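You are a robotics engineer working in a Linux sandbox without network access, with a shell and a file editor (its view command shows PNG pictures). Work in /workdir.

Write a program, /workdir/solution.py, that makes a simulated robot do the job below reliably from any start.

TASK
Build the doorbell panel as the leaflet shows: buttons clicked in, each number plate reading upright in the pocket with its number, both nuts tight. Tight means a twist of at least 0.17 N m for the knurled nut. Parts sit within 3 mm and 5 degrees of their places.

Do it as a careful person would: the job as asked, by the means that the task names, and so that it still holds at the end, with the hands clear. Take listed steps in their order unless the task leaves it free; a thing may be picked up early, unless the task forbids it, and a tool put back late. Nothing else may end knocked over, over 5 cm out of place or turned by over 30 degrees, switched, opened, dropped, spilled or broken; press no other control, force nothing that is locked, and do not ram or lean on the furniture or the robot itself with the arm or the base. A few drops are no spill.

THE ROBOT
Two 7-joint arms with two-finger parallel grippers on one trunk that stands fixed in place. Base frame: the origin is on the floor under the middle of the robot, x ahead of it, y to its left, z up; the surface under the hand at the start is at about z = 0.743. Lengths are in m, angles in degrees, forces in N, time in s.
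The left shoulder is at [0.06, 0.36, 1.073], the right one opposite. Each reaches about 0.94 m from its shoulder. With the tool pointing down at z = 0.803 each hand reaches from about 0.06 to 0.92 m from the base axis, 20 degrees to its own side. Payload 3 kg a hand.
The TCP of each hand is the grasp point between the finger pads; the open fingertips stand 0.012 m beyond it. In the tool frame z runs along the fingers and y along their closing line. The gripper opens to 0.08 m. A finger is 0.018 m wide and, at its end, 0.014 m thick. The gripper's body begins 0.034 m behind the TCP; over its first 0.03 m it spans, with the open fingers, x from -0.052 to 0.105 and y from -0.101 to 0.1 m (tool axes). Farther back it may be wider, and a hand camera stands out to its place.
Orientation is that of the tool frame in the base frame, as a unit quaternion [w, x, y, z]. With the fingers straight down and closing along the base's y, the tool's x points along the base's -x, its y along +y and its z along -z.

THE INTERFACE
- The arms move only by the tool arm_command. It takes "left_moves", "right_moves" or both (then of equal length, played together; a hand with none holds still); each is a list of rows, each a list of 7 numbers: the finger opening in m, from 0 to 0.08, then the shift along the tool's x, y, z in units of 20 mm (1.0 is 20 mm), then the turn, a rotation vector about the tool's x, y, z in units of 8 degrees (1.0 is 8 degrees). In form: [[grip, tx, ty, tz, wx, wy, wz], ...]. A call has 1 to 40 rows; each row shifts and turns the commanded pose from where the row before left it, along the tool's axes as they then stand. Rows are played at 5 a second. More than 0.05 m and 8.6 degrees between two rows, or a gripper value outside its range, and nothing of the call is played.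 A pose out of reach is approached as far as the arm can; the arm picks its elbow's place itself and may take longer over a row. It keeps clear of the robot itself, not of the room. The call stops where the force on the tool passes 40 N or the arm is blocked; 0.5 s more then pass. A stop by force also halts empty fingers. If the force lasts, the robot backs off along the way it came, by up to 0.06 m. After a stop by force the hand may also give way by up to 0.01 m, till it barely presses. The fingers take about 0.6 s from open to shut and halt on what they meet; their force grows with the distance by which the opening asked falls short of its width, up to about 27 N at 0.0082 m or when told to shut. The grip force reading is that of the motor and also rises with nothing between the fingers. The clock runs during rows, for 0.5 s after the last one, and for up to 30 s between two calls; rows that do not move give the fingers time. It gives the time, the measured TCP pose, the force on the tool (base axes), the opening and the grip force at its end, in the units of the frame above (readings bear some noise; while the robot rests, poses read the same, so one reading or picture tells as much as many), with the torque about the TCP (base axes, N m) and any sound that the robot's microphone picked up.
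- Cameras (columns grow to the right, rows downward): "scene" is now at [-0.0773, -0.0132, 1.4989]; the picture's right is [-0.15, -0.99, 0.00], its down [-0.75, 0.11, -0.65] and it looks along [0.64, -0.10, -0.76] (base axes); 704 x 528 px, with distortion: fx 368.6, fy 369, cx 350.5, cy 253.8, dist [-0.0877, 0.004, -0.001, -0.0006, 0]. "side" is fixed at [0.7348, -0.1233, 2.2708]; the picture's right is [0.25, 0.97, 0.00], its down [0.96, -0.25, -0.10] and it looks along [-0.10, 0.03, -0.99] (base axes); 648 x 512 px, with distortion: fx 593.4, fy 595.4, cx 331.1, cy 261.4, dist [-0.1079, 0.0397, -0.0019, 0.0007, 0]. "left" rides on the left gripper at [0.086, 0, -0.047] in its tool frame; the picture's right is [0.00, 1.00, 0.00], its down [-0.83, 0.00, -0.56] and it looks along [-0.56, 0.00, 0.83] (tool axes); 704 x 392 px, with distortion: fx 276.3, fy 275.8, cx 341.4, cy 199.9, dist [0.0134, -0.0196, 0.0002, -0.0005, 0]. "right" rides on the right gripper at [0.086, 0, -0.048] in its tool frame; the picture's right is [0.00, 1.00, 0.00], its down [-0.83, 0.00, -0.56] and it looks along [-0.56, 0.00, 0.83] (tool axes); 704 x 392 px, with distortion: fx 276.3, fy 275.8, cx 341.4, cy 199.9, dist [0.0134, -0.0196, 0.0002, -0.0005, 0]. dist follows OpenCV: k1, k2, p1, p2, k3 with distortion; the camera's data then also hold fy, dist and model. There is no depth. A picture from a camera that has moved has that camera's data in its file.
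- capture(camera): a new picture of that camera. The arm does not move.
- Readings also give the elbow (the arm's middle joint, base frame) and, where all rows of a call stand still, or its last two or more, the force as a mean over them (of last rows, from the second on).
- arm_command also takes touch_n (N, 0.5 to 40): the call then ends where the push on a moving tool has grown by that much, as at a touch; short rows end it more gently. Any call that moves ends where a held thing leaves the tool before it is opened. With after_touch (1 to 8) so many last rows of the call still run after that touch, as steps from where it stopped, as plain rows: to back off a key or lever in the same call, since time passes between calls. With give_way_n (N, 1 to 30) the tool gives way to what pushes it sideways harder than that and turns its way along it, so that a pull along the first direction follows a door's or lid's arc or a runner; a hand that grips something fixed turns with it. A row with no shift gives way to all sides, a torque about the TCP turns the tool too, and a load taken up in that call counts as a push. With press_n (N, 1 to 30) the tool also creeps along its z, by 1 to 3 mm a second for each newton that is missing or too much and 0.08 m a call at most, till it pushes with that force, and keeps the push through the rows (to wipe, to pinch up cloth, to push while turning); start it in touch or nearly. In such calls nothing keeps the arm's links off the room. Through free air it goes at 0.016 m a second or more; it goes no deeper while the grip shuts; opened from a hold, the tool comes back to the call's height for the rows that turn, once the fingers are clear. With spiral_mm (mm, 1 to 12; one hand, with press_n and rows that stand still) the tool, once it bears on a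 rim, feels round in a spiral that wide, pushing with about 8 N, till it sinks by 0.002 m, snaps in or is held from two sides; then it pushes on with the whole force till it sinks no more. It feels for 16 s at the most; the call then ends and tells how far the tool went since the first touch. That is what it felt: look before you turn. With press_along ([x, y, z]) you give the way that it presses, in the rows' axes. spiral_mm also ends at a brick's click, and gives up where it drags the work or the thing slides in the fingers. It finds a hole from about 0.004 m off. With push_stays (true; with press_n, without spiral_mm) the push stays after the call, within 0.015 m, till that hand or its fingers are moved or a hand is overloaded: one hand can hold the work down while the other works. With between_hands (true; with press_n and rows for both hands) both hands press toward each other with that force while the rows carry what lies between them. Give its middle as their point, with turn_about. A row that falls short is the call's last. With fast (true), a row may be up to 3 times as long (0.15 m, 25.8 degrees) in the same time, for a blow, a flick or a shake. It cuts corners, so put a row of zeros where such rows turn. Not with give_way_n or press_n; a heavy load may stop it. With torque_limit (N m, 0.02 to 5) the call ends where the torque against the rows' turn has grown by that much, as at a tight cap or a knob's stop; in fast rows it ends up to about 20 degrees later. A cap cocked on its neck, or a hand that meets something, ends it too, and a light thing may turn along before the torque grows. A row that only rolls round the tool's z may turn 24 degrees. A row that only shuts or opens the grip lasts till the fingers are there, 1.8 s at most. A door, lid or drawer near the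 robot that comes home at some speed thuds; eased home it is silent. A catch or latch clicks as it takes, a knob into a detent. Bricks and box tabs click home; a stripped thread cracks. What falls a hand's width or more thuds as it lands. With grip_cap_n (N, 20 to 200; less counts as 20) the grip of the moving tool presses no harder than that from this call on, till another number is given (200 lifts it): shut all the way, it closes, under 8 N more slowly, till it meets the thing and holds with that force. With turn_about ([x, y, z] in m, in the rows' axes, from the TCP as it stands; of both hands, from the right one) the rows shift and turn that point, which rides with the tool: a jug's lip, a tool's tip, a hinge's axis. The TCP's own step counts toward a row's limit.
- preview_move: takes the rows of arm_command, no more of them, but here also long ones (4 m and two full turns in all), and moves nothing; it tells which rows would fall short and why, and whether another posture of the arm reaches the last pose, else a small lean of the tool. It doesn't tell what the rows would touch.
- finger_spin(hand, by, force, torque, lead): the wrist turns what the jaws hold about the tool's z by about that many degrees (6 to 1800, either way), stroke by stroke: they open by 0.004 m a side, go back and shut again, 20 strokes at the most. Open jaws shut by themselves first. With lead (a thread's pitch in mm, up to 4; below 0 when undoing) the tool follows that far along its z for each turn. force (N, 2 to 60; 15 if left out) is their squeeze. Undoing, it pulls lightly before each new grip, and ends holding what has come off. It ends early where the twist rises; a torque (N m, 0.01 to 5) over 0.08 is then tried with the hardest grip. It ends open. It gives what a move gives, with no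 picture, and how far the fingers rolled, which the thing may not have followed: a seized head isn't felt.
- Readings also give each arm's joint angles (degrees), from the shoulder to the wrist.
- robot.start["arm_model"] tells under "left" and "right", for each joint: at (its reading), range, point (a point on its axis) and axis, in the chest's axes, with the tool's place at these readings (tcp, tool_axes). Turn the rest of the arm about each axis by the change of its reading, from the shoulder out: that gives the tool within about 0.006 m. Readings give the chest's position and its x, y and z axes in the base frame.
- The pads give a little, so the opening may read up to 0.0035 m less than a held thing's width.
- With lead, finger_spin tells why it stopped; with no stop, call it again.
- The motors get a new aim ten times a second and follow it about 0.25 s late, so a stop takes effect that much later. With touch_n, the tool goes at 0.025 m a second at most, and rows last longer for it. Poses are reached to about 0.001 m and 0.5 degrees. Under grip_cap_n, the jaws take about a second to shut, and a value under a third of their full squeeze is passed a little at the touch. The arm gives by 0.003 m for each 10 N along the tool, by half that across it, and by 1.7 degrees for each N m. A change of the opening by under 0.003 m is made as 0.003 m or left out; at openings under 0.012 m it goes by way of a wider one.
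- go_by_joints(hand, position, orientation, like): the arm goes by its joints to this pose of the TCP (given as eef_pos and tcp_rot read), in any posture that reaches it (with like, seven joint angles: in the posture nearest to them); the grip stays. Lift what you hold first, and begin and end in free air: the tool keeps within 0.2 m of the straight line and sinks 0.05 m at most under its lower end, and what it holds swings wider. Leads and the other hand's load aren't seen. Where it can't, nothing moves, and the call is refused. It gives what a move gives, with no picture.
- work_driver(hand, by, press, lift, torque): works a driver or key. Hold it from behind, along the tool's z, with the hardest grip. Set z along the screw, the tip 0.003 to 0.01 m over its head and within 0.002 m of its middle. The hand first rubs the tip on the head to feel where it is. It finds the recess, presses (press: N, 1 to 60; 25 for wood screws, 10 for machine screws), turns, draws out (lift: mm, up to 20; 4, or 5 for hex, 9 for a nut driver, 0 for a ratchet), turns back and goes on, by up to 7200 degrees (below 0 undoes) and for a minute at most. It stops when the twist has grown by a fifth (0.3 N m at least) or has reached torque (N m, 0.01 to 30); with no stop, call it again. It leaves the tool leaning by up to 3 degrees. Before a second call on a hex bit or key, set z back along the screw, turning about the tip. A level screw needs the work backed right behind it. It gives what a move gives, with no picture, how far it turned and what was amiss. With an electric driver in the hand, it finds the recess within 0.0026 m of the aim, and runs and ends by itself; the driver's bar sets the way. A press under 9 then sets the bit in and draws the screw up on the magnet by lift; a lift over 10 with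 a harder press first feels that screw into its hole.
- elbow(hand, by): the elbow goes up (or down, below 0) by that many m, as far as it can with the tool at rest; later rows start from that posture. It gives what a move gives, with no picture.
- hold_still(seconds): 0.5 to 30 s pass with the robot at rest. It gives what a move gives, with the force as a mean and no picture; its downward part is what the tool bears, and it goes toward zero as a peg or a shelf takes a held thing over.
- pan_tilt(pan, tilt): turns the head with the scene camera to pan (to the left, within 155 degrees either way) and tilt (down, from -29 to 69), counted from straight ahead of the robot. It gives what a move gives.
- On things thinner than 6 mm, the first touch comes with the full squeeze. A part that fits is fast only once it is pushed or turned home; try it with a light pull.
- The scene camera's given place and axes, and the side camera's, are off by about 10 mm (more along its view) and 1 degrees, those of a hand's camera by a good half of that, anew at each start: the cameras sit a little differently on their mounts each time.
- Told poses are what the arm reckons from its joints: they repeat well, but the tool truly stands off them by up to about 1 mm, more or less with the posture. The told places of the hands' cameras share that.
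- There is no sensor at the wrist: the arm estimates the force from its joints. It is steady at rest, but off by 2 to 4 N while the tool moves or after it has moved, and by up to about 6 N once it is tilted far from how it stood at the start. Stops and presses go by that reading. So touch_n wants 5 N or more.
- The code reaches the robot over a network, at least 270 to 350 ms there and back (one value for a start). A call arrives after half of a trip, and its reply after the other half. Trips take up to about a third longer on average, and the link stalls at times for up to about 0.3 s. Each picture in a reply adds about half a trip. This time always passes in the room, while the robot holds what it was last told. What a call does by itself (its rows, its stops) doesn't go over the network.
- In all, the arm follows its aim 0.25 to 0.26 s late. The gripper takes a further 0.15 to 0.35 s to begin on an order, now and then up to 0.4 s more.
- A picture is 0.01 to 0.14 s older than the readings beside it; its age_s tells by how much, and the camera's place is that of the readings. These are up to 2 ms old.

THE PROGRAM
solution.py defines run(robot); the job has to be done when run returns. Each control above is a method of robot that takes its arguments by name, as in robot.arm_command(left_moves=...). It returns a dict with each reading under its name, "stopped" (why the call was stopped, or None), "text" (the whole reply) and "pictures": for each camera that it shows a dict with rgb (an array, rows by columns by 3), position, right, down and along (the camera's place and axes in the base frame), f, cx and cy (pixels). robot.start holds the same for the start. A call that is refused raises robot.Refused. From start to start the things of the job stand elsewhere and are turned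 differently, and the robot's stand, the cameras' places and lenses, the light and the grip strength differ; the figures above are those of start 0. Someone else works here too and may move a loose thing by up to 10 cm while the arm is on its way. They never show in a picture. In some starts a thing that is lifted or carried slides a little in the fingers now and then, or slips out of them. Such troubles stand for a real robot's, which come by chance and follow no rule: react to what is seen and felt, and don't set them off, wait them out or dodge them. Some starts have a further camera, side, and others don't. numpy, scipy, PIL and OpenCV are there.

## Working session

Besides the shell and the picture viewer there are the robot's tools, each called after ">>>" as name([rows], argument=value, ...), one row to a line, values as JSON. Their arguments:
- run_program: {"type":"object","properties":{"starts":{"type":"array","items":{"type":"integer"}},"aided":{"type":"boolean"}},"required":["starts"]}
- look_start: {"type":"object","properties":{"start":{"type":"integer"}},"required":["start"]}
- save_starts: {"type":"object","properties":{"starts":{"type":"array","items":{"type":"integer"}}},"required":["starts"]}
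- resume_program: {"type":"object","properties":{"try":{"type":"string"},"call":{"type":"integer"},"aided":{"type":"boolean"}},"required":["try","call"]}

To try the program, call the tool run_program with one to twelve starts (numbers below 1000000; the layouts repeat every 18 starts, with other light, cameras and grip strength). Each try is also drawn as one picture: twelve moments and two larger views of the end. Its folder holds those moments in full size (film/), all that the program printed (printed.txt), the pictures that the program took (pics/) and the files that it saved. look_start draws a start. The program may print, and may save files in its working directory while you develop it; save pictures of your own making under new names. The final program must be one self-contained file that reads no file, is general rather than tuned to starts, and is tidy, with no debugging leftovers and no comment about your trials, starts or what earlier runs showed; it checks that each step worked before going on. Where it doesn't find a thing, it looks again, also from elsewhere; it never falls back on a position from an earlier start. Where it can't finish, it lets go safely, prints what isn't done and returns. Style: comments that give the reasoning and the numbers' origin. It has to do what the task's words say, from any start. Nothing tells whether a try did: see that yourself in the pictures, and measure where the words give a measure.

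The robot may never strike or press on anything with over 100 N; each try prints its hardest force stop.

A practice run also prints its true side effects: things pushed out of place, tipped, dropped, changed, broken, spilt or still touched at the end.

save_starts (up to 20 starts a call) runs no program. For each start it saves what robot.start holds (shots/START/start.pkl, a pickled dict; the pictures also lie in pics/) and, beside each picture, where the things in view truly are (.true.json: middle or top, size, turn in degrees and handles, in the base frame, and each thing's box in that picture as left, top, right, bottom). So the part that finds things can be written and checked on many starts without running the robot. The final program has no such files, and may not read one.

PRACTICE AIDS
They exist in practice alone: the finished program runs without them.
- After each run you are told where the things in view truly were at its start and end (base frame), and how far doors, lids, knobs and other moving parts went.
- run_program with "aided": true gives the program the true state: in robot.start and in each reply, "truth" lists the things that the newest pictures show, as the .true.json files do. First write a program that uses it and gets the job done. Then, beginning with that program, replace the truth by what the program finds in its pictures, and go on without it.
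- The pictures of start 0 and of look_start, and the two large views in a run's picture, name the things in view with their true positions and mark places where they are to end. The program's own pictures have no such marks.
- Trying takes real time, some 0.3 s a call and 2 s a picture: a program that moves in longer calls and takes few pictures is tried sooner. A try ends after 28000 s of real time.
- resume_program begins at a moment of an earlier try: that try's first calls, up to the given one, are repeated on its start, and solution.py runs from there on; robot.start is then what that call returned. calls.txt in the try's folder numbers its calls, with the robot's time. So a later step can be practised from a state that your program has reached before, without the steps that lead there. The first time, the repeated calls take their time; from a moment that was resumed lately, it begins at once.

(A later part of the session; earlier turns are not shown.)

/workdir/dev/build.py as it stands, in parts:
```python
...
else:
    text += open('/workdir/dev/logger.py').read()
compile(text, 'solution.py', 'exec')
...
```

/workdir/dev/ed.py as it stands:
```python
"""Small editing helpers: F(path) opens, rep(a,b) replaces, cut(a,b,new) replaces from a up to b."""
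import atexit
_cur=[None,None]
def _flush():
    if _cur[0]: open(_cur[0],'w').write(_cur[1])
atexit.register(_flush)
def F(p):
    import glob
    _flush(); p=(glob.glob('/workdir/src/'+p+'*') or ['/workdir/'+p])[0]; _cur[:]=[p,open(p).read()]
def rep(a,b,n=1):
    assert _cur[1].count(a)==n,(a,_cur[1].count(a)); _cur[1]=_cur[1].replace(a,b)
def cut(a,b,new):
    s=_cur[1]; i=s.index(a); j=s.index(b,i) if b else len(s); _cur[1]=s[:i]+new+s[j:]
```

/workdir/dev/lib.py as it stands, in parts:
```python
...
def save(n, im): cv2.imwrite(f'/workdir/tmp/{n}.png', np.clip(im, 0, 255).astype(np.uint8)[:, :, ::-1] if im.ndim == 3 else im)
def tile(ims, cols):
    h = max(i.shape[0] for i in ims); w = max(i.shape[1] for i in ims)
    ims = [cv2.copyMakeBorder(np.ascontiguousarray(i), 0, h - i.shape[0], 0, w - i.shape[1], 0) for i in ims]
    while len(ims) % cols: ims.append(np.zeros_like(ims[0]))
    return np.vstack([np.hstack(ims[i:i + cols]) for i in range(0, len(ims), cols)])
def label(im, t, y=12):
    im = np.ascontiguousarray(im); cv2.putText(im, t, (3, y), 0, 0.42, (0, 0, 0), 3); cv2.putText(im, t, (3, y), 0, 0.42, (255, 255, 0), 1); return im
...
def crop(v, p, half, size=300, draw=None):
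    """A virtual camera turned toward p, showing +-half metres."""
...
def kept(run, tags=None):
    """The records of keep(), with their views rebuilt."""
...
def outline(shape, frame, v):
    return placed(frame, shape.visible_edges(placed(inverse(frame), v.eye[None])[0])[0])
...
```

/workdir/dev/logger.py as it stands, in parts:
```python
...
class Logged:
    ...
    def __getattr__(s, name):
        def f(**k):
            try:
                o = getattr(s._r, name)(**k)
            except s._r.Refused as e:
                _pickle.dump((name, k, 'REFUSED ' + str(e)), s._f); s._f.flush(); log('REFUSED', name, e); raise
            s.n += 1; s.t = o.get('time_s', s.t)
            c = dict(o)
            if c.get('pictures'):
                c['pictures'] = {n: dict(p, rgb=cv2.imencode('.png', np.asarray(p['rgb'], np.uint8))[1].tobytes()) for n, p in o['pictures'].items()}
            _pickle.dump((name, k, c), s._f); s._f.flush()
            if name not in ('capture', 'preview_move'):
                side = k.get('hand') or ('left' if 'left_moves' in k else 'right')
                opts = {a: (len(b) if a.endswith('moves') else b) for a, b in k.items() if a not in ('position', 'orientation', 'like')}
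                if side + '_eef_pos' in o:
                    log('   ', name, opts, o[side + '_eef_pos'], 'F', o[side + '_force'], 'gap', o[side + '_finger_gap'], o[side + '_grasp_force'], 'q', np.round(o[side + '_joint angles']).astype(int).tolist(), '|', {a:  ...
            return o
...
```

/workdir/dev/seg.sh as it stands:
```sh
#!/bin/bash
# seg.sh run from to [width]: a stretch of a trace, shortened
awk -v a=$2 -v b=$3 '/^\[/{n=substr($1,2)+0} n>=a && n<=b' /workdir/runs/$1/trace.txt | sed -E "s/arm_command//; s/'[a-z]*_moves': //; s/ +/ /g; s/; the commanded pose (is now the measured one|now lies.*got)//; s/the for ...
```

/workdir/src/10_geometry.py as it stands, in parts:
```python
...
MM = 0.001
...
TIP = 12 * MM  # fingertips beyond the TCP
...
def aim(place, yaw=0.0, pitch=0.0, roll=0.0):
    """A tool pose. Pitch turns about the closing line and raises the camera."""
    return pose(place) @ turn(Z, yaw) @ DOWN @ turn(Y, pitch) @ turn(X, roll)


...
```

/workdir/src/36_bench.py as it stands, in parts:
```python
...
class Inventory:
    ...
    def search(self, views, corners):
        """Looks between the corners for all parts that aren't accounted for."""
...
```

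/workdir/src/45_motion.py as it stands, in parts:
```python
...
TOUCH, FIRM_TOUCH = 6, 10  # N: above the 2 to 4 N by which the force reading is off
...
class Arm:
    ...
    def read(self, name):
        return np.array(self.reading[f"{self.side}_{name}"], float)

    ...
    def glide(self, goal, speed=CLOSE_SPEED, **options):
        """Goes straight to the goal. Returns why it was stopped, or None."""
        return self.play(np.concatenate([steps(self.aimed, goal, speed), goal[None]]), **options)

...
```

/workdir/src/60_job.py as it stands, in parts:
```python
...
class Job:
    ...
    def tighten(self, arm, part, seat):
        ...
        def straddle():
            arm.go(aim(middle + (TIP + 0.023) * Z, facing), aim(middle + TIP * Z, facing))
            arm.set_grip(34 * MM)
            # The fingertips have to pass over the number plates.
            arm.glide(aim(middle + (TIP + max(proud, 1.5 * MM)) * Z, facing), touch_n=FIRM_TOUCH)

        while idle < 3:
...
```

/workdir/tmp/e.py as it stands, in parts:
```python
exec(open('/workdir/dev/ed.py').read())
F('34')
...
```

```bash
cd /workdir && Q=1 bash dev/seg.sh 042_start556 740 832 260
```

```text
[741 1769s] {6} [0.5822, -0.3212, 0.8359] F [-1.2, -1.9, 0.0] gap 0.0799 0.0 q [28, 26, -22, 121, 7, 50, -4] | 
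[742 1769s] inspect nut 2 [ 418.3 -171.2 -26.2] tilt 53 q 0.50 [(0.74, 53), (0.69, 53), (0.7, 53), (0.73, 53)]
[743 1774s] {14} [0.5433, -0.3454, 0.8478] F [-1.9, 0.3, -0.9] gap 0.0799 0.0 q [44, 16, -38, 142, 14, 24, 61] | 
[744 1774s] inspect nut 3 [ 418.3 -170.9 -27.3] tilt 53 q 0.53 [(0.74, 53), (0.73, 53), (0.76, 53), (0.67, 43), (0.68, 47), (0.76, 53)]
[745 1780s] {19} [0.5419, -0.3172, 0.8464] F [-2.0, 0.0, -0.5] gap 0.0799 0.0 q [8, 13, -2, 142, 13, 24, -80] | 
[746 1780s] inspect nut 4 [ 418.3 -171.1 -27.2] tilt 53 q 0.55 [(0.78, 53), (0.67, 40), (0.7, 43), (0.6, 28), (0.58, 32), (0.77, 53)]
[746 1780s] PLAN nut right ('stage', 99, 15, np.float64(0.0386))
[747 1786s] {9} [0.539, -0.3393, 0.7919] F [-1.3, 0.6, 0.5] gap 0.0389 0.1 q [-5, 22, 5, 136, 28, 28, -129] | 
[748 1786s] last look edge 0.68 colour 0.79
[749 1789s] {'touch_n': 8, 5} [0.5376, -0.3317, 0.7648] F [-1.4, 0.4, -1.8] gap 0.0389 0.1 q [-5, 27, 7, 136, 29, 24, -130] | 
[749 1789s] at grasp [-0.1715 0.1116 -0.1497] 8
[750 1790s] {1} [0.5377, -0.3317, 0.7649] F [-1.2, 0.3, -1.7] gap 0.0241 27.0 q [-5, 27, 7, 136, 29, 24, -130] | 
[751 1792s] {4} [0.5374, -0.332, 0.7847] F [-0.3, 0.6, -1.4] gap 0.0241 27.3 q [-5, 23, 6, 136, 28, 26, -129] | 
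[751 1792s] set down [-0.005 -0.17 -0.0142] heading -180 tilt 10
[752 1796s] {24} [0.5164, -0.0727, 0.845] F [-1.9, -0.1, -1.2] gap 0.0 21.1 q [31, 19, 2, 132, -26, 25, -98] | {'stopped in row 14': 'the held thing left the tool'}
[752 1796s] TROUBLE the nut slipped out of the fingers
[753 1801s] {21} [0.5834, 0.0022, 0.9294] F [0.4, -1.0, 0.2] gap 0.0799 0.1 q [41, 35, -11, 88, 15, 76, 20] | 
[755 1804s] {7} [0.6002, -0.1783, 0.9282] F [-0.8, -0.4, 0.0] gap 0.0799 0.0 q [31, 25, -16, 104, 11, 72, 6] | 
[757 1807s] {8} [0.3954, -0.3001, 1.023] F [-1.0, -0.1, 0.4] gap 0.0799 0.1 q [28, -36, -18, 158, -13, 57, 10] | 
[758 1811s] {15} [0.7003, 0.0114, 0.9314] F [1.0, 0.2, 2.1] gap 0.0799 0.0 q [8, 52, 31, 66, -18, 77, 41] | 
[759 1811s] find nut [ 209. -173. -22.] tilt 0 q 0.82 need 1 free True
[759 1811s] find nut [159. 168. -25.] tilt 53 q 0.16 need 0 free True
[759 1811s] find nut [ 37. 160. -28.] tilt 43 q 0.05 need 0 free True
[759 1811s] find nut [ 396. -213. -28.] tilt 43 q -0.10 need 0 free False
[760 1816s] {15} [0.3773, 0.4755, 1.0225] F [1.7, 0.7, 1.5] gap 0.0799 0.0 q [-31, -36, 12, 160, 8, 56, -6] | 
[761 1819s] {11} [0.5528, -0.0931, 0.842] F [0.7, 0.7, -0.2] gap 0.0799 0.1 q [41, 30, -13, 112, 6, 55, -27] | 
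[763 1822s] {6} [0.5396, -0.0839, 0.8415] F [-0.3, 0.0, 1.6] gap 0.0799 0.1 q [50, 28, -18, 117, -2, 49, -19] | 
[764 1822s] inspect nut 2 [ 209.4 -173.1 -22.1] tilt 0 q 0.98 [(1.58, 0), (1.3, 180), (1.11, 43), (1.51, 6)]
[764 1822s] PLAN nut right ('direct', 19, 0, np.float64(0.0386))
[765 1825s] {11} [0.5184, -0.1232, 0.8009] F [-2.2, 0.3, -0.6] gap 0.0389 0.0 q [44, 25, -15, 133, 16, 24, -8] | 
[766 1825s] last look edge 0.85 colour 0.52
[767 1828s] {'touch_n': 8, 5} [0.5172, -0.1235, 0.773] F [-1.0, -0.1, 0.2] gap 0.0389 0.0 q [42, 29, -13, 132, 18, 20, -9] | 
[767 1828s] at grasp [-0.2076 -0.5836 -0.1233] 8
[768 1829s] {1} [0.5173, -0.1236, 0.7731] F [-1.2, -0.4, 0.5] gap 0.0241 27.1 q [42, 29, -12, 132, 18, 21, -10] | 
[769 1831s] {4} [0.5177, -0.1243, 0.793] F [-1.9, 0.8, -1.4] gap 0.0241 27.0 q [44, 26, -15, 133, 16, 23, -7] | 
[770 1835s] {14} [0.6843, -0.0261, 0.8486] F [-1.1, -0.1, 0.0] gap 0.0241 27.4 q [31, 43, -3, 88, 3, 49, -69] | 
[771 1836s] {4} [0.6849, -0.0255, 0.834] F [-1.0, 0.1, 0.7] gap 0.0241 26.9 q [30, 45, -3, 88, 3, 47, -69] | 
[772 1839s] {'touch_n': 6, 12} [0.6849, -0.0263, 0.8226] F [-0.2, 0.0, -1.5] gap 0.0241 26.9 q [30, 46, -3, 87, 3, 47, -68] | {'stopped in row 9': "touch"}
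[772 1839s] inserted nut short 9.7 [0.0195 0.295 ]
[773 1840s] {4} [0.6845, -0.0265, 0.8354] F [-2.2, 0.0, -1.0] gap 0.0241 27.0 q [30, 45, -3, 88, 2, 48, -68] | 
[774 1840s] SLIP 0.0 [0. 0. 0. 0. 0. 0.]
[775 1842s] {3} [0.684, -0.0259, 0.8331] F [-1.3, -0.6, 0.0] gap 0.0241 27.2 q [30, 45, -2, 88, 3, 47, -69] | 
[776 1845s] {'touch_n': 10, 12} [0.6839, -0.0261, 0.8123] F [-4.2, 1.4, 1.9] gap 0.0241 27.1 q [30, 47, -2, 88, 3, 45, -69] | 
[776 1845s] inserted nut short -0.6 [-0.2502 -0.6936]
[777 1847s] {1} [0.6852, -0.0262, 0.811] F [-1.0, 0.4, -0.3] gap 0.0292 0.1 q [30, 47, -2, 87, 3, 46, -69] | 
[778 1849s] {8} [0.6836, -0.0257, 0.8288] F [-1.4, 0.0, -0.6] gap 0.0292 0.1 q [33, 45, -6, 88, 6, 47, -48] | 
[779 1850s] {1} [0.6836, -0.0257, 0.8287] F [-1.4, 0.0, -0.6] gap 0.0342 0.1 q [33, 45, -6, 88, 6, 47, -48] | 
[780 1852s] {'touch_n': 10, 4} [0.6843, -0.0262, 0.8129] F [-1.0, -0.4, -1.3] gap 0.0342 0.0 q [33, 47, -6, 87, 6, 46, -48] | 
[781 1916s] finger_spin {'right', 'by': 1800, 'lead': 1.0, 'torque': 0.27} [0.6839, -0.0261, 0.8076] F [-0.9, -1.2, -0.4] gap 0.0374 0.0 q [44, 50, -19, 86, 20, 48, 115] | {'fingers rolled': '1070.0', 'strokes': '7'}
[781 1916s] spun [ 0.2402 -0.6951 13.608 ]
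[782 1922s] {26} [0.6832, -0.0265, 0.8298] F [0.0, 1.0, -0.6] gap 0.0374 0.0 q [19, 46, 12, 88, -11, 47, -38] | 
[783 1924s] {3} [0.6849, -0.0251, 0.8241] F [-0.5, 0.2, -0.1] gap 0.0374 0.0 q [19, 46, 11, 87, -12, 47, -38] | 
[784 1925s] {1} [0.6849, -0.0252, 0.8241] F [-0.3, 0.5, -0.1] gap 0.0126 0.1 q [18, 47, 12, 87, -11, 47, -39] | 
[785 1926s] {3} [0.684, -0.0262, 0.8228] F [-1.0, 0.4, -0.3] gap 0.0126 0.0 q [19, 46, 11, 88, -12, 47, -38] | 
[786 1929s] {'touch_n': 8, 9} [0.6837, -0.0257, 0.8178] F [-0.9, -0.1, -0.9] gap 0.0126 0.0 q [19, 47, 11, 88, -12, 46, -38] | {'stopped in row 7': "touch"}
[786 1929s] top 8 [-0.041 -0.5172 3.8076] None
[787 1930s] {5} [0.6846, -0.0254, 0.8292] F [-1.3, -0.1, 0.9] gap 0.0126 0.1 q [19, 46, 12, 87, -11, 48, -39] | 
[788 1932s] {1} [0.6846, -0.0253, 0.8293] F [-1.3, -0.1, 1.0] gap 0.0335 0.0 q [18, 46, 12, 87, -11, 48, -39] | 
[789 1934s] {'touch_n': 10, 4} [0.6843, -0.026, 0.8096] F [-0.3, -0.4, 0.7] gap 0.0335 0.0 q [19, 48, 11, 87, -12, 46, -39] | 
[790 1988s] finger_spin {'right', 'by': 1800, 'lead': 1.0, 'torque': 0.27} [0.6849, -0.0256, 0.8052] F [-4.9, 0.4, 3.4] gap 0.0374 0.1 q [36, 48, -9, 87, 10, 45, 79] | {'fingers rolled': '880.0', 'strokes': '6'}
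[790 1988s] spun [-0.1701 0.3415 11.2065]
[791 1993s] {21} [0.6858, -0.0279, 0.8298] F [-1.1, 0.2, -0.8] gap 0.0382 0.0 q [17, 46, 14, 87, -14, 48, -37] | 
[792 1994s] {3} [0.6843, -0.0253, 0.8239] F [-0.3, 0.1, -0.4] gap 0.0382 0.0 q [17, 47, 14, 87, -14, 48, -38] | 
[793 1996s] {1} [0.6843, -0.0253, 0.8239] F [-0.2, 0.2, -0.5] gap 0.0133 0.1 q [17, 47, 14, 87, -14, 48, -38] | 
[794 1997s] {3} [0.6845, -0.026, 0.8226] F [-0.6, -0.4, -0.7] gap 0.0133 0.1 q [17, 47, 14, 88, -13, 47, -38] | 
[795 2000s] {'touch_n': 8, 9} [0.6846, -0.0255, 0.8153] F [-0.1, 0.3, -1.2] gap 0.0133 0.1 q [17, 48, 14, 87, -14, 47, -38] | {'stopped in row 9': "touch"}
[795 2000s] top 8 [-0.1607 0.3943 1.3066] None
[796 2001s] {5} [0.6836, -0.0256, 0.8289] F [-1.7, 0.6, -1.8] gap 0.0133 0.1 q [17, 46, 14, 88, -14, 48, -37] | 
[797 2003s] {1} [0.6836, -0.0256, 0.8291] F [-1.6, 0.6, -1.8] gap 0.0342 0.1 q [17, 46, 14, 88, -14, 48, -37] | 
[798 2005s] {'touch_n': 10, 5} [0.6851, -0.0257, 0.807] F [-2.1, 1.9, -0.5] gap 0.0342 0.1 q [17, 49, 14, 87, -14, 46, -38] | 
[799 2006s] {1} [0.6843, -0.0253, 0.8071] F [-5.2, 2.1, -0.1] gap 0.0234 27.2 q [17, 49, 14, 87, -14, 46, -38] | 
[800 2013s] {'torque_limit': 0.27, 20} [0.6843, -0.0256, 0.8067] F [-4.3, -1.5, -0.1] gap 0.0234 27.3 q [29, 48, -1, 87, 1, 46, 34] | 
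[800 2013s] TWIST None -79.69040452516865
[801 2015s] {2} [0.6843, -0.0256, 0.8067] F [-0.4, 0.7, 0.0] gap 0.0234 26.8 q [30, 48, -3, 87, 3, 45, 41] | 
[802 2016s] {2} [0.6843, -0.0256, 0.8066] F [-4.7, -1.4, -0.7] gap 0.0234 26.7 q [32, 48, -4, 87, 4, 45, 48] | 
[803 2017s] {2} [0.6843, -0.0256, 0.8066] F [-3.6, -1.8, 0.7] gap 0.0234 26.9 q [33, 48, -6, 87, 6, 46, 56] | 
[804 2018s] {2} [0.6844, -0.0256, 0.8066] F [-3.4, -2.3, 1.1] gap 0.0234 26.9 q [34, 48, -7, 87, 7, 46, 63] | 
[805 2020s] {2} [0.6845, -0.0257, 0.8065] F [-1.2, -0.2, -0.2] gap 0.0234 27.1 q [35, 48, -9, 87, 9, 46, 70] | 
[806 2021s] {2} [0.6845, -0.0257, 0.8065] F [-3.5, -1.6, -1.3] gap 0.0234 27.0 q [36, 48, -10, 87, 10, 46, 77] | 
[807 2022s] {2} [0.6845, -0.0257, 0.8065] F [-3.3, -1.5, -1.6] gap 0.0234 27.2 q [38, 48, -12, 87, 12, 46, 84] | 
[808 2023s] {2} [0.6845, -0.0257, 0.8064] F [-4.0, -1.9, -2.4] gap 0.0234 26.8 q [39, 49, -13, 87, 14, 46, 91] | 
[808 2023s] STANDS False -143.77491584709634
[809 2026s] {1} [0.6845, -0.0256, 0.8053] F [-0.3, 1.0, -0.6] gap 0.0342 0.0 q [39, 49, -13, 87, 14, 46, 91] | 
[810 2031s] {23} [0.6846, -0.0258, 0.8308] F [-1.4, 2.2, -0.2] gap 0.0342 0.1 q [17, 46, 13, 88, -13, 48, -38] | 
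[811 2032s] {1} [0.6846, -0.0257, 0.8307] F [-1.4, 2.2, -0.2] gap 0.0342 0.0 q [17, 46, 13, 88, -12, 48, -38] | 
[812 2034s] {'touch_n': 10, 5} [0.6847, -0.0256, 0.8078] F [-1.2, 0.0, -2.0] gap 0.0342 0.0 q [18, 48, 13, 87, -13, 46, -38] | 
[813 2076s] finger_spin {'right', 'by': 1800, 'lead': 1.0, 'torque': 0.27} [0.6851, -0.0257, 0.8069] F [-0.4, 1.0, 0.1] gap 0.0374 0.1 q [28, 48, 1, 86, 0, 46, 29] | {'fingers rolled': '432.0', 'strokes': '5'}
[813 2076s] spun [-0.0558 0.5338 12.9065]
[814 2080s] {14} [0.6844, -0.0259, 0.8288] F [-2.8, 0.2, -0.5] gap 0.0374 0.1 q [17, 46, 14, 87, -14, 48, -38] | 
[815 2081s] {3} [0.6838, -0.0255, 0.8246] F [-1.4, 0.3, -1.2] gap 0.0374 0.0 q [17, 46, 14, 88, -14, 47, -37] | 
[816 2082s] {1} [0.6838, -0.0255, 0.8246] F [-1.4, 0.3, -1.1] gap 0.0133 0.0 q [17, 46, 14, 88, -14, 47, -37] | 
[817 2084s] {3} [0.6839, -0.0256, 0.823] F [-1.0, 1.0, -0.9] gap 0.0133 0.0 q [17, 47, 14, 87, -14, 48, -37] | 
[818 2086s] {'touch_n': 8, 9} [0.6851, -0.0258, 0.8146] F [-0.7, -0.1, -0.4] gap 0.0133 0.0 q [17, 48, 14, 87, -14, 47, -38] | {'stopped in row 8': "touch"}
[818 2086s] top 8 [0.1815 0.8665 0.6066] None
[819 2088s] {5} [0.6835, -0.0253, 0.8293] F [-0.6, 2.4, 1.4] gap 0.0133 0.0 q [17, 46, 14, 88, -14, 48, -37] | 
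[820 2090s] {1} [0.6835, -0.0254, 0.8292] F [-0.6, 2.5, 1.4] gap 0.0342 0.0 q [17, 46, 14, 88, -14, 48, -37] | 
[821 2092s] {'touch_n': 10, 5} [0.6842, -0.0264, 0.8068] F [-1.4, 2.0, -0.2] gap 0.0342 0.1 q [17, 48, 14, 87, -14, 46, -37] | 
[822 2093s] {1} [0.6843, -0.0264, 0.8071] F [-0.7, 2.6, -0.2] gap 0.0234 26.7 q [17, 48, 14, 87, -14, 46, -37] | 
[823 2094s] {'torque_limit': 0.27, 20} [0.6842, -0.0265, 0.8071] F [-0.6, 0.3, 0.6] gap 0.0234 26.4 q [17, 48, 13, 87, -13, 46, -34] | {'stopped in row 3': 'the torque grew by the amount asked'}
[823 2094s] TWIST stopped in row 3: the torque grew by the amount asked -3.675401432440964
[824 2096s] {2} [0.6842, -0.0261, 0.807] F [-0.5, 0.2, -0.2] gap 0.0238 26.3 q [18, 48, 12, 87, -12, 45, -27] | 
[824 2096s] STANDS True -11.048133939952052
[825 2097s] {1} [0.6842, -0.0261, 0.807] F [-0.6, 0.3, -0.2] gap 0.0338 0.1 q [18, 48, 12, 87, -12, 45, -27] | 
[826 2099s] {4} [0.6841, -0.0266, 0.8272] F [-0.8, 0.6, -0.6] gap 0.0338 0.1 q [18, 46, 12, 88, -12, 47, -28] | 
[827 2102s] {13} [0.3955, -0.3014, 1.0231] F [-0.4, -0.5, -0.5] gap 0.0338 0.0 q [5, -34, 5, 159, 3, 55, -3] | 
[828 2106s] {14} [0.708, 0.1023, 0.9106] F [1.6, -0.5, 0.6] gap 0.0799 0.1 q [2, 48, 27, 72, -14, 77, 32] | 
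[830 2108s] {6} [0.6384, 0.0984, 0.9138] F [2.6, 0.0, 1.6] gap 0.0799 0.0 q [2, 24, 24, 117, -32, 32, 53] | 
[832 2112s] {13} [0.3803, 0.4762, 1.0245] F [2.1, -0.6, 1.0] gap 0.0799 0.1 q [-23, -35, 3, 159, 2, 55, -2] | 
```

```bash
cd /workdir && grep -h "finger_spin" runs/0[2-4][0-9]_*/trace.txt | sed -E "s/.*\| //; s/'fingers rolled': '[0-9.-]*'//; s/'strokes': '[0-9]*'//; s/[0-9.]+/N/g" | sort | uniq -c | sort -rn | cut -c1-260; grep -h "spun" runs/0[3-4][0-9]_*/trace.txt | sed -E 's/.*spun \[//; s/\]//' | awk '{z=int($3+100)-100; c[z]++} END{for(k in c) print k, c[k]}' | sort -n | tr '\n' ';'
```

```text
    483 {, }
11 7;12 41;13 64;14 36;15 45;16 64;17 28;18 7;19 4;20 1;
```

```bash
cd /workdir && grep -n "^NUT\|^PLATES\|^BUTTON\|^STUDS\|^POCKETS\|^FLOOR\|^TIP\|FINGER_THICKNESS =\|^FINGER\|^ROWS\|^STUD_TOP\|^SOCKETS" -A3 src/*.py | cut -c1-170 | head -70; cat > /tmp/d6.py <<'E'
import glob,re,numpy as np
rows=[]
for f in sorted(glob.glob('/workdir/runs/0[34][0-9]_*/trace.txt')):
    L=open(f).read().splitlines(); step=0; k=0
    for i,l in enumerate(L):
        m=re.search(r'=== STEP (\d+)',l)
        if m: step=int(m[1]); k=0
        if 'finger_spin' in l and 'spun' in L[i+1]:
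            z=lambda s: float(re.search(r'\} \[([^\]]*)\]',s)[1].split(',')[2])*1000
            end=float(L[i+1].split('[')[-1].strip(']').split()[2]); rolled=float(re.search(r"rolled': '([\d.]+)",l)[1])
            sink=z(L[i-1])-z(l); rows.append((step,k,'left' in l,end+sink,end,rolled,sink-rolled/360)); k+=1
R=np.array(rows,float)
for step in (18,19):
  for k in range(3):
    for left in (0,1):
      r=R[(R[:,0]==step)&(R[:,1]==k)&(R[:,2]==left)]
      if len(r): print(step,k,'left' if left else 'right',len(r),'start %.1f..%.1f end %.1f/%.1f/%.1f rolled %.0f extra sink mean %.2f sd %.2f range %.1f..%.1f'%(r[:,3].min(),r[:,3].max(),r[:,4].min(),np.median(r[:,4]),r[:,4].max(),r[:,5].mean(),r[:,6].mean(),r[:,6].std(),r[:,6].min(),r[:,6].max()))
print(np.sort(R[R[:,0]==19][:,4])[:20].round(1))
E
python3 /tmp/d6.py
```

```text
src/10_geometry.py:28:ROWS = np.array([54, 18, -18, -54]) * MM
src/10_geometry.py:29:SOCKETS = np.array([[x * MM, y] for x in (-46, 47) for y in ROWS])
src/10_geometry.py:30:POCKETS = np.array([[x * MM, y] for x in (-8, 85) for y in ROWS])  # numbered 1 to 8
src/10_geometry.py-31-SPEAKER_WELL = np.array([-88, 36]) * MM
src/10_geometry.py-32-POCKET_HALF, SOCKET_RADIUS, WELL_RADIUS = np.array([25, 12]) * MM, 9 * MM, 24 * MM
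src/10_geometry.py:33:STUDS = np.array([[-118, -40], [126, 0]]) * MM
src/10_geometry.py:34:STUD_TOP = 20 * MM
src/10_geometry.py:35:FLOOR = -6 * MM  # of sockets, pockets and the well
src/10_geometry.py-36-MAT_Z, BENCH_Z = -30 * MM, -39 * MM
src/10_geometry.py-37-MAT = np.array([[-0.450, -0.215], [0.410, 0.125]])  # lower and upper corner
src/10_geometry.py-38-TAPE = np.array([[-0.320, 0.125], [0.180, 0.165]])
--
src/10_geometry.py:48:TIP = 12 * MM  # fingertips beyond the TCP
src/10_geometry.py:49:FINGER_HALF_WIDTH, FINGER_THICKNESS = 9 * MM, 14 * MM
src/10_geometry.py-50-OPEN = 80 * MM
src/10_geometry.py-51-EMPTY_GAP = 8 * MM  # well under the thinnest handle, the face plate's bar
src/10_geometry.py-52-
--
src/30_shapes.py:138:BUTTON = Shape("button", 19, [Prism(8, -9.2, 6.7, "brass"), Prism(5.65, 8.3, 8.3, "white")],
src/30_shapes.py-139-               1.7, tipped(0, 90, 180), [(0, 16)], 1, 34)
src/30_shapes.py:140:NUT = Shape("nut", 16, [Prism(12.3, -3, 8, "steel"), Prism(7, -8, -3, "steel", trust=0.5),
src/30_shapes.py-141-                        Prism(3.35, 8, 8, "hole"), Prism(3.35, -8, -8, "hole", facing=-1)],
src/30_shapes.py-142-            1.8, tipped(0, 43, 90, 180), [(0, 24.6)], 0, 30)
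src/30_shapes.py-143-PLATE_COLOURS = ["red", "orange", "yellow", "green", "teal", "blue", "purple", "pink"]  # 1 to 8
src/30_shapes.py:144:PLATES = [Shape(f"plate {number}", 16,
src/30_shapes.py-145-                [Prism((23.7, 10.7), -8, -3.9, colour, trust=0.4), Prism((21.7, 8.7), -3.9, 7.7, colour, trust=0.6),
src/30_shapes.py-146-                 Prism((16, 6), 8.2, 8.2, "white")],
src/30_shapes.py-147-                2.5, tipped(0, 100, 180) + [turn(Y, 100)], [(90, 18.5), (0, 46)], 0, 45)
18 0 right 45 start 18.3..19.9 end 13.5/16.5/20.8 rolled 1067 extra sink mean -0.50 sd 1.28 range -5.1..2.3
18 0 left 29 start 17.8..19.7 end 14.9/16.1/18.3 rolled 1171 extra sink mean -0.65 sd 0.83 range -2.3..0.9
18 1 right 45 start 15.1..17.0 end 11.1/13.3/17.4 rolled 1065 extra sink mean -0.40 sd 1.15 range -4.3..2.6
18 1 left 29 start 15.0..16.7 end 12.3/13.7/16.2 rolled 1079 extra sink mean -1.04 sd 1.06 range -3.3..0.9
18 2 right 5 start 12.7..13.8 end 11.7/12.7/13.9 rolled 378 extra sink mean -0.55 sd 0.64 range -1.5..0.5
18 2 left 3 start 13.2..13.6 end 13.7/15.0/15.2 rolled 323 extra sink mean -2.20 sd 1.04 range -3.2..-0.8
19 0 right 58 start 18.0..19.6 end 13.6/16.6/19.8 rolled 1074 extra sink mean -0.66 sd 1.03 range -3.5..2.3
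19 0 left 12 start 18.6..19.3 end 15.4/16.6/17.5 rolled 1156 extra sink mean -0.58 sd 0.60 range -1.7..0.3
19 1 right 58 start 14.7..16.9 end 11.2/13.6/17.3 rolled 1068 extra sink mean -0.64 sd 1.04 range -4.6..2.0
19 1 left 12 start 15.2..16.5 end 12.4/13.5/15.3 rolled 1056 extra sink mean -0.83 sd 0.82 range -2.9..0.2
19 2 right 1 start 13.8..13.8 end 12.9/12.9/12.9 rolled 432 extra sink mean -0.30 sd 0.00 range -0.3..-0.3
[11.2 11.7 11.7 12.1 12.2 12.2 12.2 12.3 12.4 12.4 12.6 12.7 12.7 12.7
 12.8 12.8 12.8 12.8 12.9 12.9]
```

```bash
cd /workdir && cat > /tmp/e6.py <<'E'
exec(open('/workdir/dev/ed.py').read())
F('60')
rep('''            # The fingertips have to pass over the number plates.
            arm.glide(aim(middle + (TIP + max(proud, 1.5 * MM)) * Z, facing), touch_n=FIRM_TOUCH)
''','''            # The fingertips have to pass over the number plates, whose tops are level with the seated nut's middle.
            # In one spin the hand follows the thread down by up to 3 mm, and may stray by 2 mm more.
            arm.glide(aim(middle + (TIP + 3 * MM + 0.65 * max(proud, 0)) * Z, facing), touch_n=FIRM_TOUCH)
''')
F('dev/logger.py')
rep("if a not in s.start and","if (a not in s.start or (a == 'stopped' and b and name != 'arm_command')) and")
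E
python3 /tmp/e6.py; grep -B3 "has been moved" runs/042_start528/trace.txt runs/042_start517/trace.txt runs/042_start515/trace.txt | grep "last look\|PLAN" | cut -c6-150; bash dev/seg.sh 042_start515 385 412 300 | grep -v "^\[[0-9]* [0-9]*s\] {"; grep -h "passed its limit" runs/04[12]_*/trace.txt | cut -c1-150
```

```text
042_start528/trace.txt-[142 278s] PLAN button left ('direct', -9, 0, np.float64(0.03))
042_start528/trace.txt-[144 281s] last look edge 0.05 colour -1.07
042_start528/trace.txt-[159 306s] PLAN button left ('direct', 78, 0, np.float64(0.03))
042_start528/trace.txt-[161 312s] last look edge 0.34 colour -0.42
042_start528/trace.txt-[166 323s] PLAN button left ('direct', 78, 0, np.float64(0.03))
042_start528/trace.txt-[168 329s] last look edge 0.32 colour -0.46
042_start528/trace.txt-[397 816s] PLAN button left ('direct', 79, 0, np.float64(0.03))
042_start528/trace.txt-[399 822s] last look edge 0.37 colour -0.41
042_start517/trace.txt-[642 1530s] last look edge 0.37 colour 0.35
042_start515/trace.txt-[596 1379s] PLAN nut right ('direct', -2, 0, np.float64(0.0386))
042_start515/trace.txt-[598 1384s] last look edge 0.29 colour 0.50
[388 797s] inserted plate 4 short -1.2 [ 0.3304 -0.0586]
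[393 806s] top 6 [-0.2133 -0.0642 0.3224] None
[394 808s] === STEP 13 plate 5
[398 816s] inspect plate 5 2 [ 476.3 -121.1 -31. ] tilt 0 q 0.82 [(1.29, 0), (1.27, 0), (0.98, 180), (1.22, 1)]
[398 816s] legibility -0.6674949354981935
[398 816s] PLAN plate 5 right ('direct', -129, 0, np.float64(0.0325))
[398 816s] NOWAY here 0.023 there 0.004 spare -0.008 box5 0.022 row 0/1 sphere 61 at [ 0.52 -0.07 0.15] | box5 -0.005 row 11/20 sphere 81 at [ 0.53 -0.12 0.19] from [ 0.4419 -0.0912 0.0837] to [ 0.4763 -0.1211 0.009 ] [ 17. 6. -31. 148. -25. 38. 32.] [array([-25., 15., 0., 156., -0., 9., 110.]), arr
[399 821s] NOWAY here 0.070 there 0.004 spare -0.008 box7 0.070 row 0/3 sphere 34 at [ 0.46 -0.18 0.29] | box5 -0.005 row 16/21 sphere 33 at [ 0.55 -0.06 0.15] from [ 0.3739 -0.1508 0.2485] to [ 0.4763 -0.1211 0.009 ] [ 22. -40. -32. 158. -23. 59. 18.] [array([-25., 15., 0., 156., -0., 9., 110.]), a
[399 821s] TROUBLE the right arm finds no clear way
[401 829s] go_by_joints {'right'} [0.4534, -0.5004, 0.8363] F [-0.3, -1.9, -0.3] gap 0.08 0.1  | 
[402 830s] go_by_joints {'right'} [0.4533, -0.5006, 0.8361] F [0.1, 0.4, -0.7] gap 0.08 0.1  | 
[403 832s] go_by_joints {'right'} [0.4539, -0.5012, 0.836] F [0.0, -0.1, -1.9] gap 0.08 0.1  | 
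[407 837s] inspect plate 5 2 [ 476.3 -121.4 -30.7] tilt 0 q 0.84 [(1.28, 0), (1.28, 0), (0.78, 180), (1.22, 1)]
[407 837s] legibility -0.6036276556570762
[407 837s] PLAN plate 5 right ('stage', -39, 0, np.float64(0.06))
[409 844s] go_by_joints {'right'} [0.4632, -0.3556, 0.8764] F [-0.5, 0.8, -0.6] gap 0.0601 0.1  | 
[410 847s] go_by_joints {'right'} [0.4632, -0.3556, 0.8764] F [-0.6, 0.8, -0.9] gap 0.0601 0.0  | 
[412 851s] last look edge 0.83 colour 0.76
[505 1101s]     arm_command {'right_moves': 1} [0.6836, 0.0036, 0.7894] F [0.2, -0.4, -0.1] gap 0.0262 0.1 q [19, 53, 14, 82, -15, 47, -52] | {'stoppe
[500 1026s]     arm_command {'left_moves': 5} [0.5996, 0.025, 0.8066] F [0.6, -0.4, -0.2] gap 0.0178 0.0 q [41, 38, -10, 106, 7, 39, 33] | {'stopped i
[153 312s]     arm_command {'touch_n': 32, 'left_moves': 8} [0.7554, -0.0682, 0.8095] F [-0.2, -0.8, 1.8] gap 0.0 0.0 q [23, 65, 14, 59, -16, 44, 1] |
[348 685s]     arm_command {'right_moves': 1} [0.5523, -0.0129, 0.7907] F [-0.9, -1.7, -1.4] gap 0.0222 0.1 q [14, 37, 20, 114, -23, 32, -46] | {'stop
[410 808s]     arm_command {'right_moves': 1} [0.6174, -0.1142, 0.7873] F [0.3, 1.6, -0.1] gap 0.0221 0.1 q [5, 38, 19, 112, -21, 32, -50] | {'stopped
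[510 1112s]     arm_command {'right_moves': 1} [0.467, -0.6241, 0.7928] F [-0.7, -0.6, 0.2] gap 0.0262 0.4 q [-34, 22, 1, 139, -2, 19, -78] | {'stoppe
[578 1198s]     arm_command {'right_moves': 1} [0.7105, -0.0695, 0.7856] F [0.2, 1.2, 1.4] gap 0.0221 0.0 q [40, 53, -20, 84, 22, 46, 97] | {'stopped 
[614 1274s]     arm_command {'right_moves': 1} [0.6391, -0.0761, 0.7868] F [-0.2, 1.8, -0.3] gap 0.0261 0.8 q [14, 41, 12, 104, -15, 36, -59] | {'stop
[294 592s]     arm_command {'touch_n': 24, 'left_moves': 8} [0.6948, 0.0544, 0.808] F [-1.9, 2.2, 4.3] gap 0.0 21.8 q [20, 47, 7, 89, -8, 44, 5] | {'h
[535 1143s]     arm_command {'touch_n': 6, 'left_moves': 8} [0.6005, -0.0095, 0.8197] F [0.5, 0.5, 0.9] gap 0.01 0.0 q [18, 40, 18, 102, -17, 41, 46] 
```

```bash
cd /workdir && cat > /tmp/d7.py <<'E'
exec(open('/workdir/dev/lib.py').read())
ims=[]
for run,ns in (('042_start528',(144,161,168,399)),('042_start517',(642,)),('042_start515',(598,))):
    for r in kept(run,['last']):
        if r['n'] in ns:
            v=r['views'][0]; ims.append(label(crop(v,r['frame'][:3,3],.04,300,[(outline(r['shape'],r['frame'],v),(255,0,0))]),f"{run} {r['n']}"))
save('a',tile(ims,3))
E
python3 /tmp/d7.py; bash dev/seg.sh 042_start528 392 420 160 | grep -v "^\[[0-9]* [0-9]*s\] {"
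```

```text
[392 805s] === STEP 8 button
[397 816s] inspect button 2 [-156.3 24.4 -20.7] tilt 0 q 0.84 [(1.34, 0), (1.09, 180), (0.79, 90), (1.26, 2)]
[397 816s] PLAN button left ('direct', 79, 0, np.float64(0.03))
[399 822s] last look edge 0.37 colour -0.41
[399 822s] TROUBLE the button has been moved
[404 832s] inspect button 2 [-156.8 24.9 -20.7] tilt 0 q 0.79 [(1.28, 0), (1.04, 180), (0.86, 90), (1.22, 3)]
[404 832s] PLAN button left ('direct', 90, 0, np.float64(0.03))
[406 837s] last look edge 0.40 colour -0.43
[407 840s] at grasp [ 0.115 -0.2647 -0.0611] 8
[412 853s] inserted button short 2.3 [0.0156 0.245 ]
[417 861s] top 6 [0.6054 0.8028 1.1814] None
[418 864s] top 15 [0.6121 0.9023 0.1814] snap
[419 865s] === STEP 9 plate 1
```

```bash
cd /workdir && grep -n "def straddle" -A32 src/60_job.py && python3 dev/build.py && OMP_NUM_THREADS=1 python3 dev/t_monte.py 1 1 | tail -20; cat tmp/resume.txt 2>/dev/null; ls tmp | head -50
```

```text
385:        def straddle():
386-            arm.go(aim(middle + (TIP + 0.023) * Z, facing), aim(middle + TIP * Z, facing))
387-            arm.set_grip(34 * MM)
388-            # The fingertips have to pass over the number plates, whose tops are level with the seated nut's middle.
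389-            # In one spin the hand follows the thread down by up to 3 mm, and may stray by 2 mm more.
390-            arm.glide(aim(middle + (TIP + 3 * MM + 0.65 * max(proud, 0)) * Z, facing), touch_n=FIRM_TOUCH)
391-
392-        while idle < 3:
393-            straddle()
394-            stops = [arm.call("finger_spin", hand=arm.side, by=1800, lead=1.0, torque=TIGHT)]
395-            arm.grip = float(arm.read("finger_gap"))
396-            log('spun', (arm.tool[:3, 3] - seat[:3, 3]) * 1000) #dev
397-            if length(arm.tool[:2, 3] - middle[:2]) > 2.5 * MM:  # it may have dragged the panel along
398-                self.track_panel(arm)
399-                middle = (self.inventory.panel @ stud)[:3, 3]
400-            arm.go(aim(middle + (TIP + 0.023) * Z, facing), aim(middle + TIP * Z, facing))
401-            # The fingers stay apart for the stud's end.
402-            before, proud = proud, self.feel_top(arm, middle + NUT.height / 2 * Z, TOUCH + 2, 13 * MM)
403-            idle += proud > before - MM
404-            if abs(proud) < 2 * MM:
405-                straddle()
406-                arm.set_grip(0)
407-                stops.append(arm.send([CLOCKWISE] * 20, torque_limit=TIGHT))
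408-                log('TWIST', stops[-1], heading(arm.tool) - facing) #dev
409-                stands = self.twist_fast(arm)
410-                log('STANDS', stands, heading(arm.tool) - facing) #dev
411-                arm.set_grip(34 * MM)
412-                if stands and "torque" in str(stops):
413-                    return True
414-        if abs(proud) < 2 * MM:
415-            print("A nut is as tight as the fingers get it; the wrist didn't confirm the torque.")
416-        return abs(proud) < 2 * MM
417-
2471 lines
1 [-0.05 -0.46] yaw 7 cpu 30   arms 2, setup events 0
038_start412 19
S.pkl
a.png
a.py
a0.png
a1.png
a230.png
a245.png
b.png
ba.pkl
ba_lin.pkl
cal.pkl
chaos_off.json
dark.py
dark2.py
e.py
find.txt
find_after.txt
find_before.txt
fp.py
fp2.py
guard.py
h1.py
h2.py
h3.py
labels.pkl
layouts.pkl
m0.txt
m1.txt
mc_a.txt
mc_b.txt
mem.txt
monte400.txt
monte_dbg.py
nutplot.py
nutviews.pkl
nutviews2.pkl
o0.txt
o3011.txt
o3063.txt
p1.txt
p2.txt
q.py
resume.txt
ring.py
ring2.py
scene0.png
scene1.png
scene2.png
side0.png
side1.png
```

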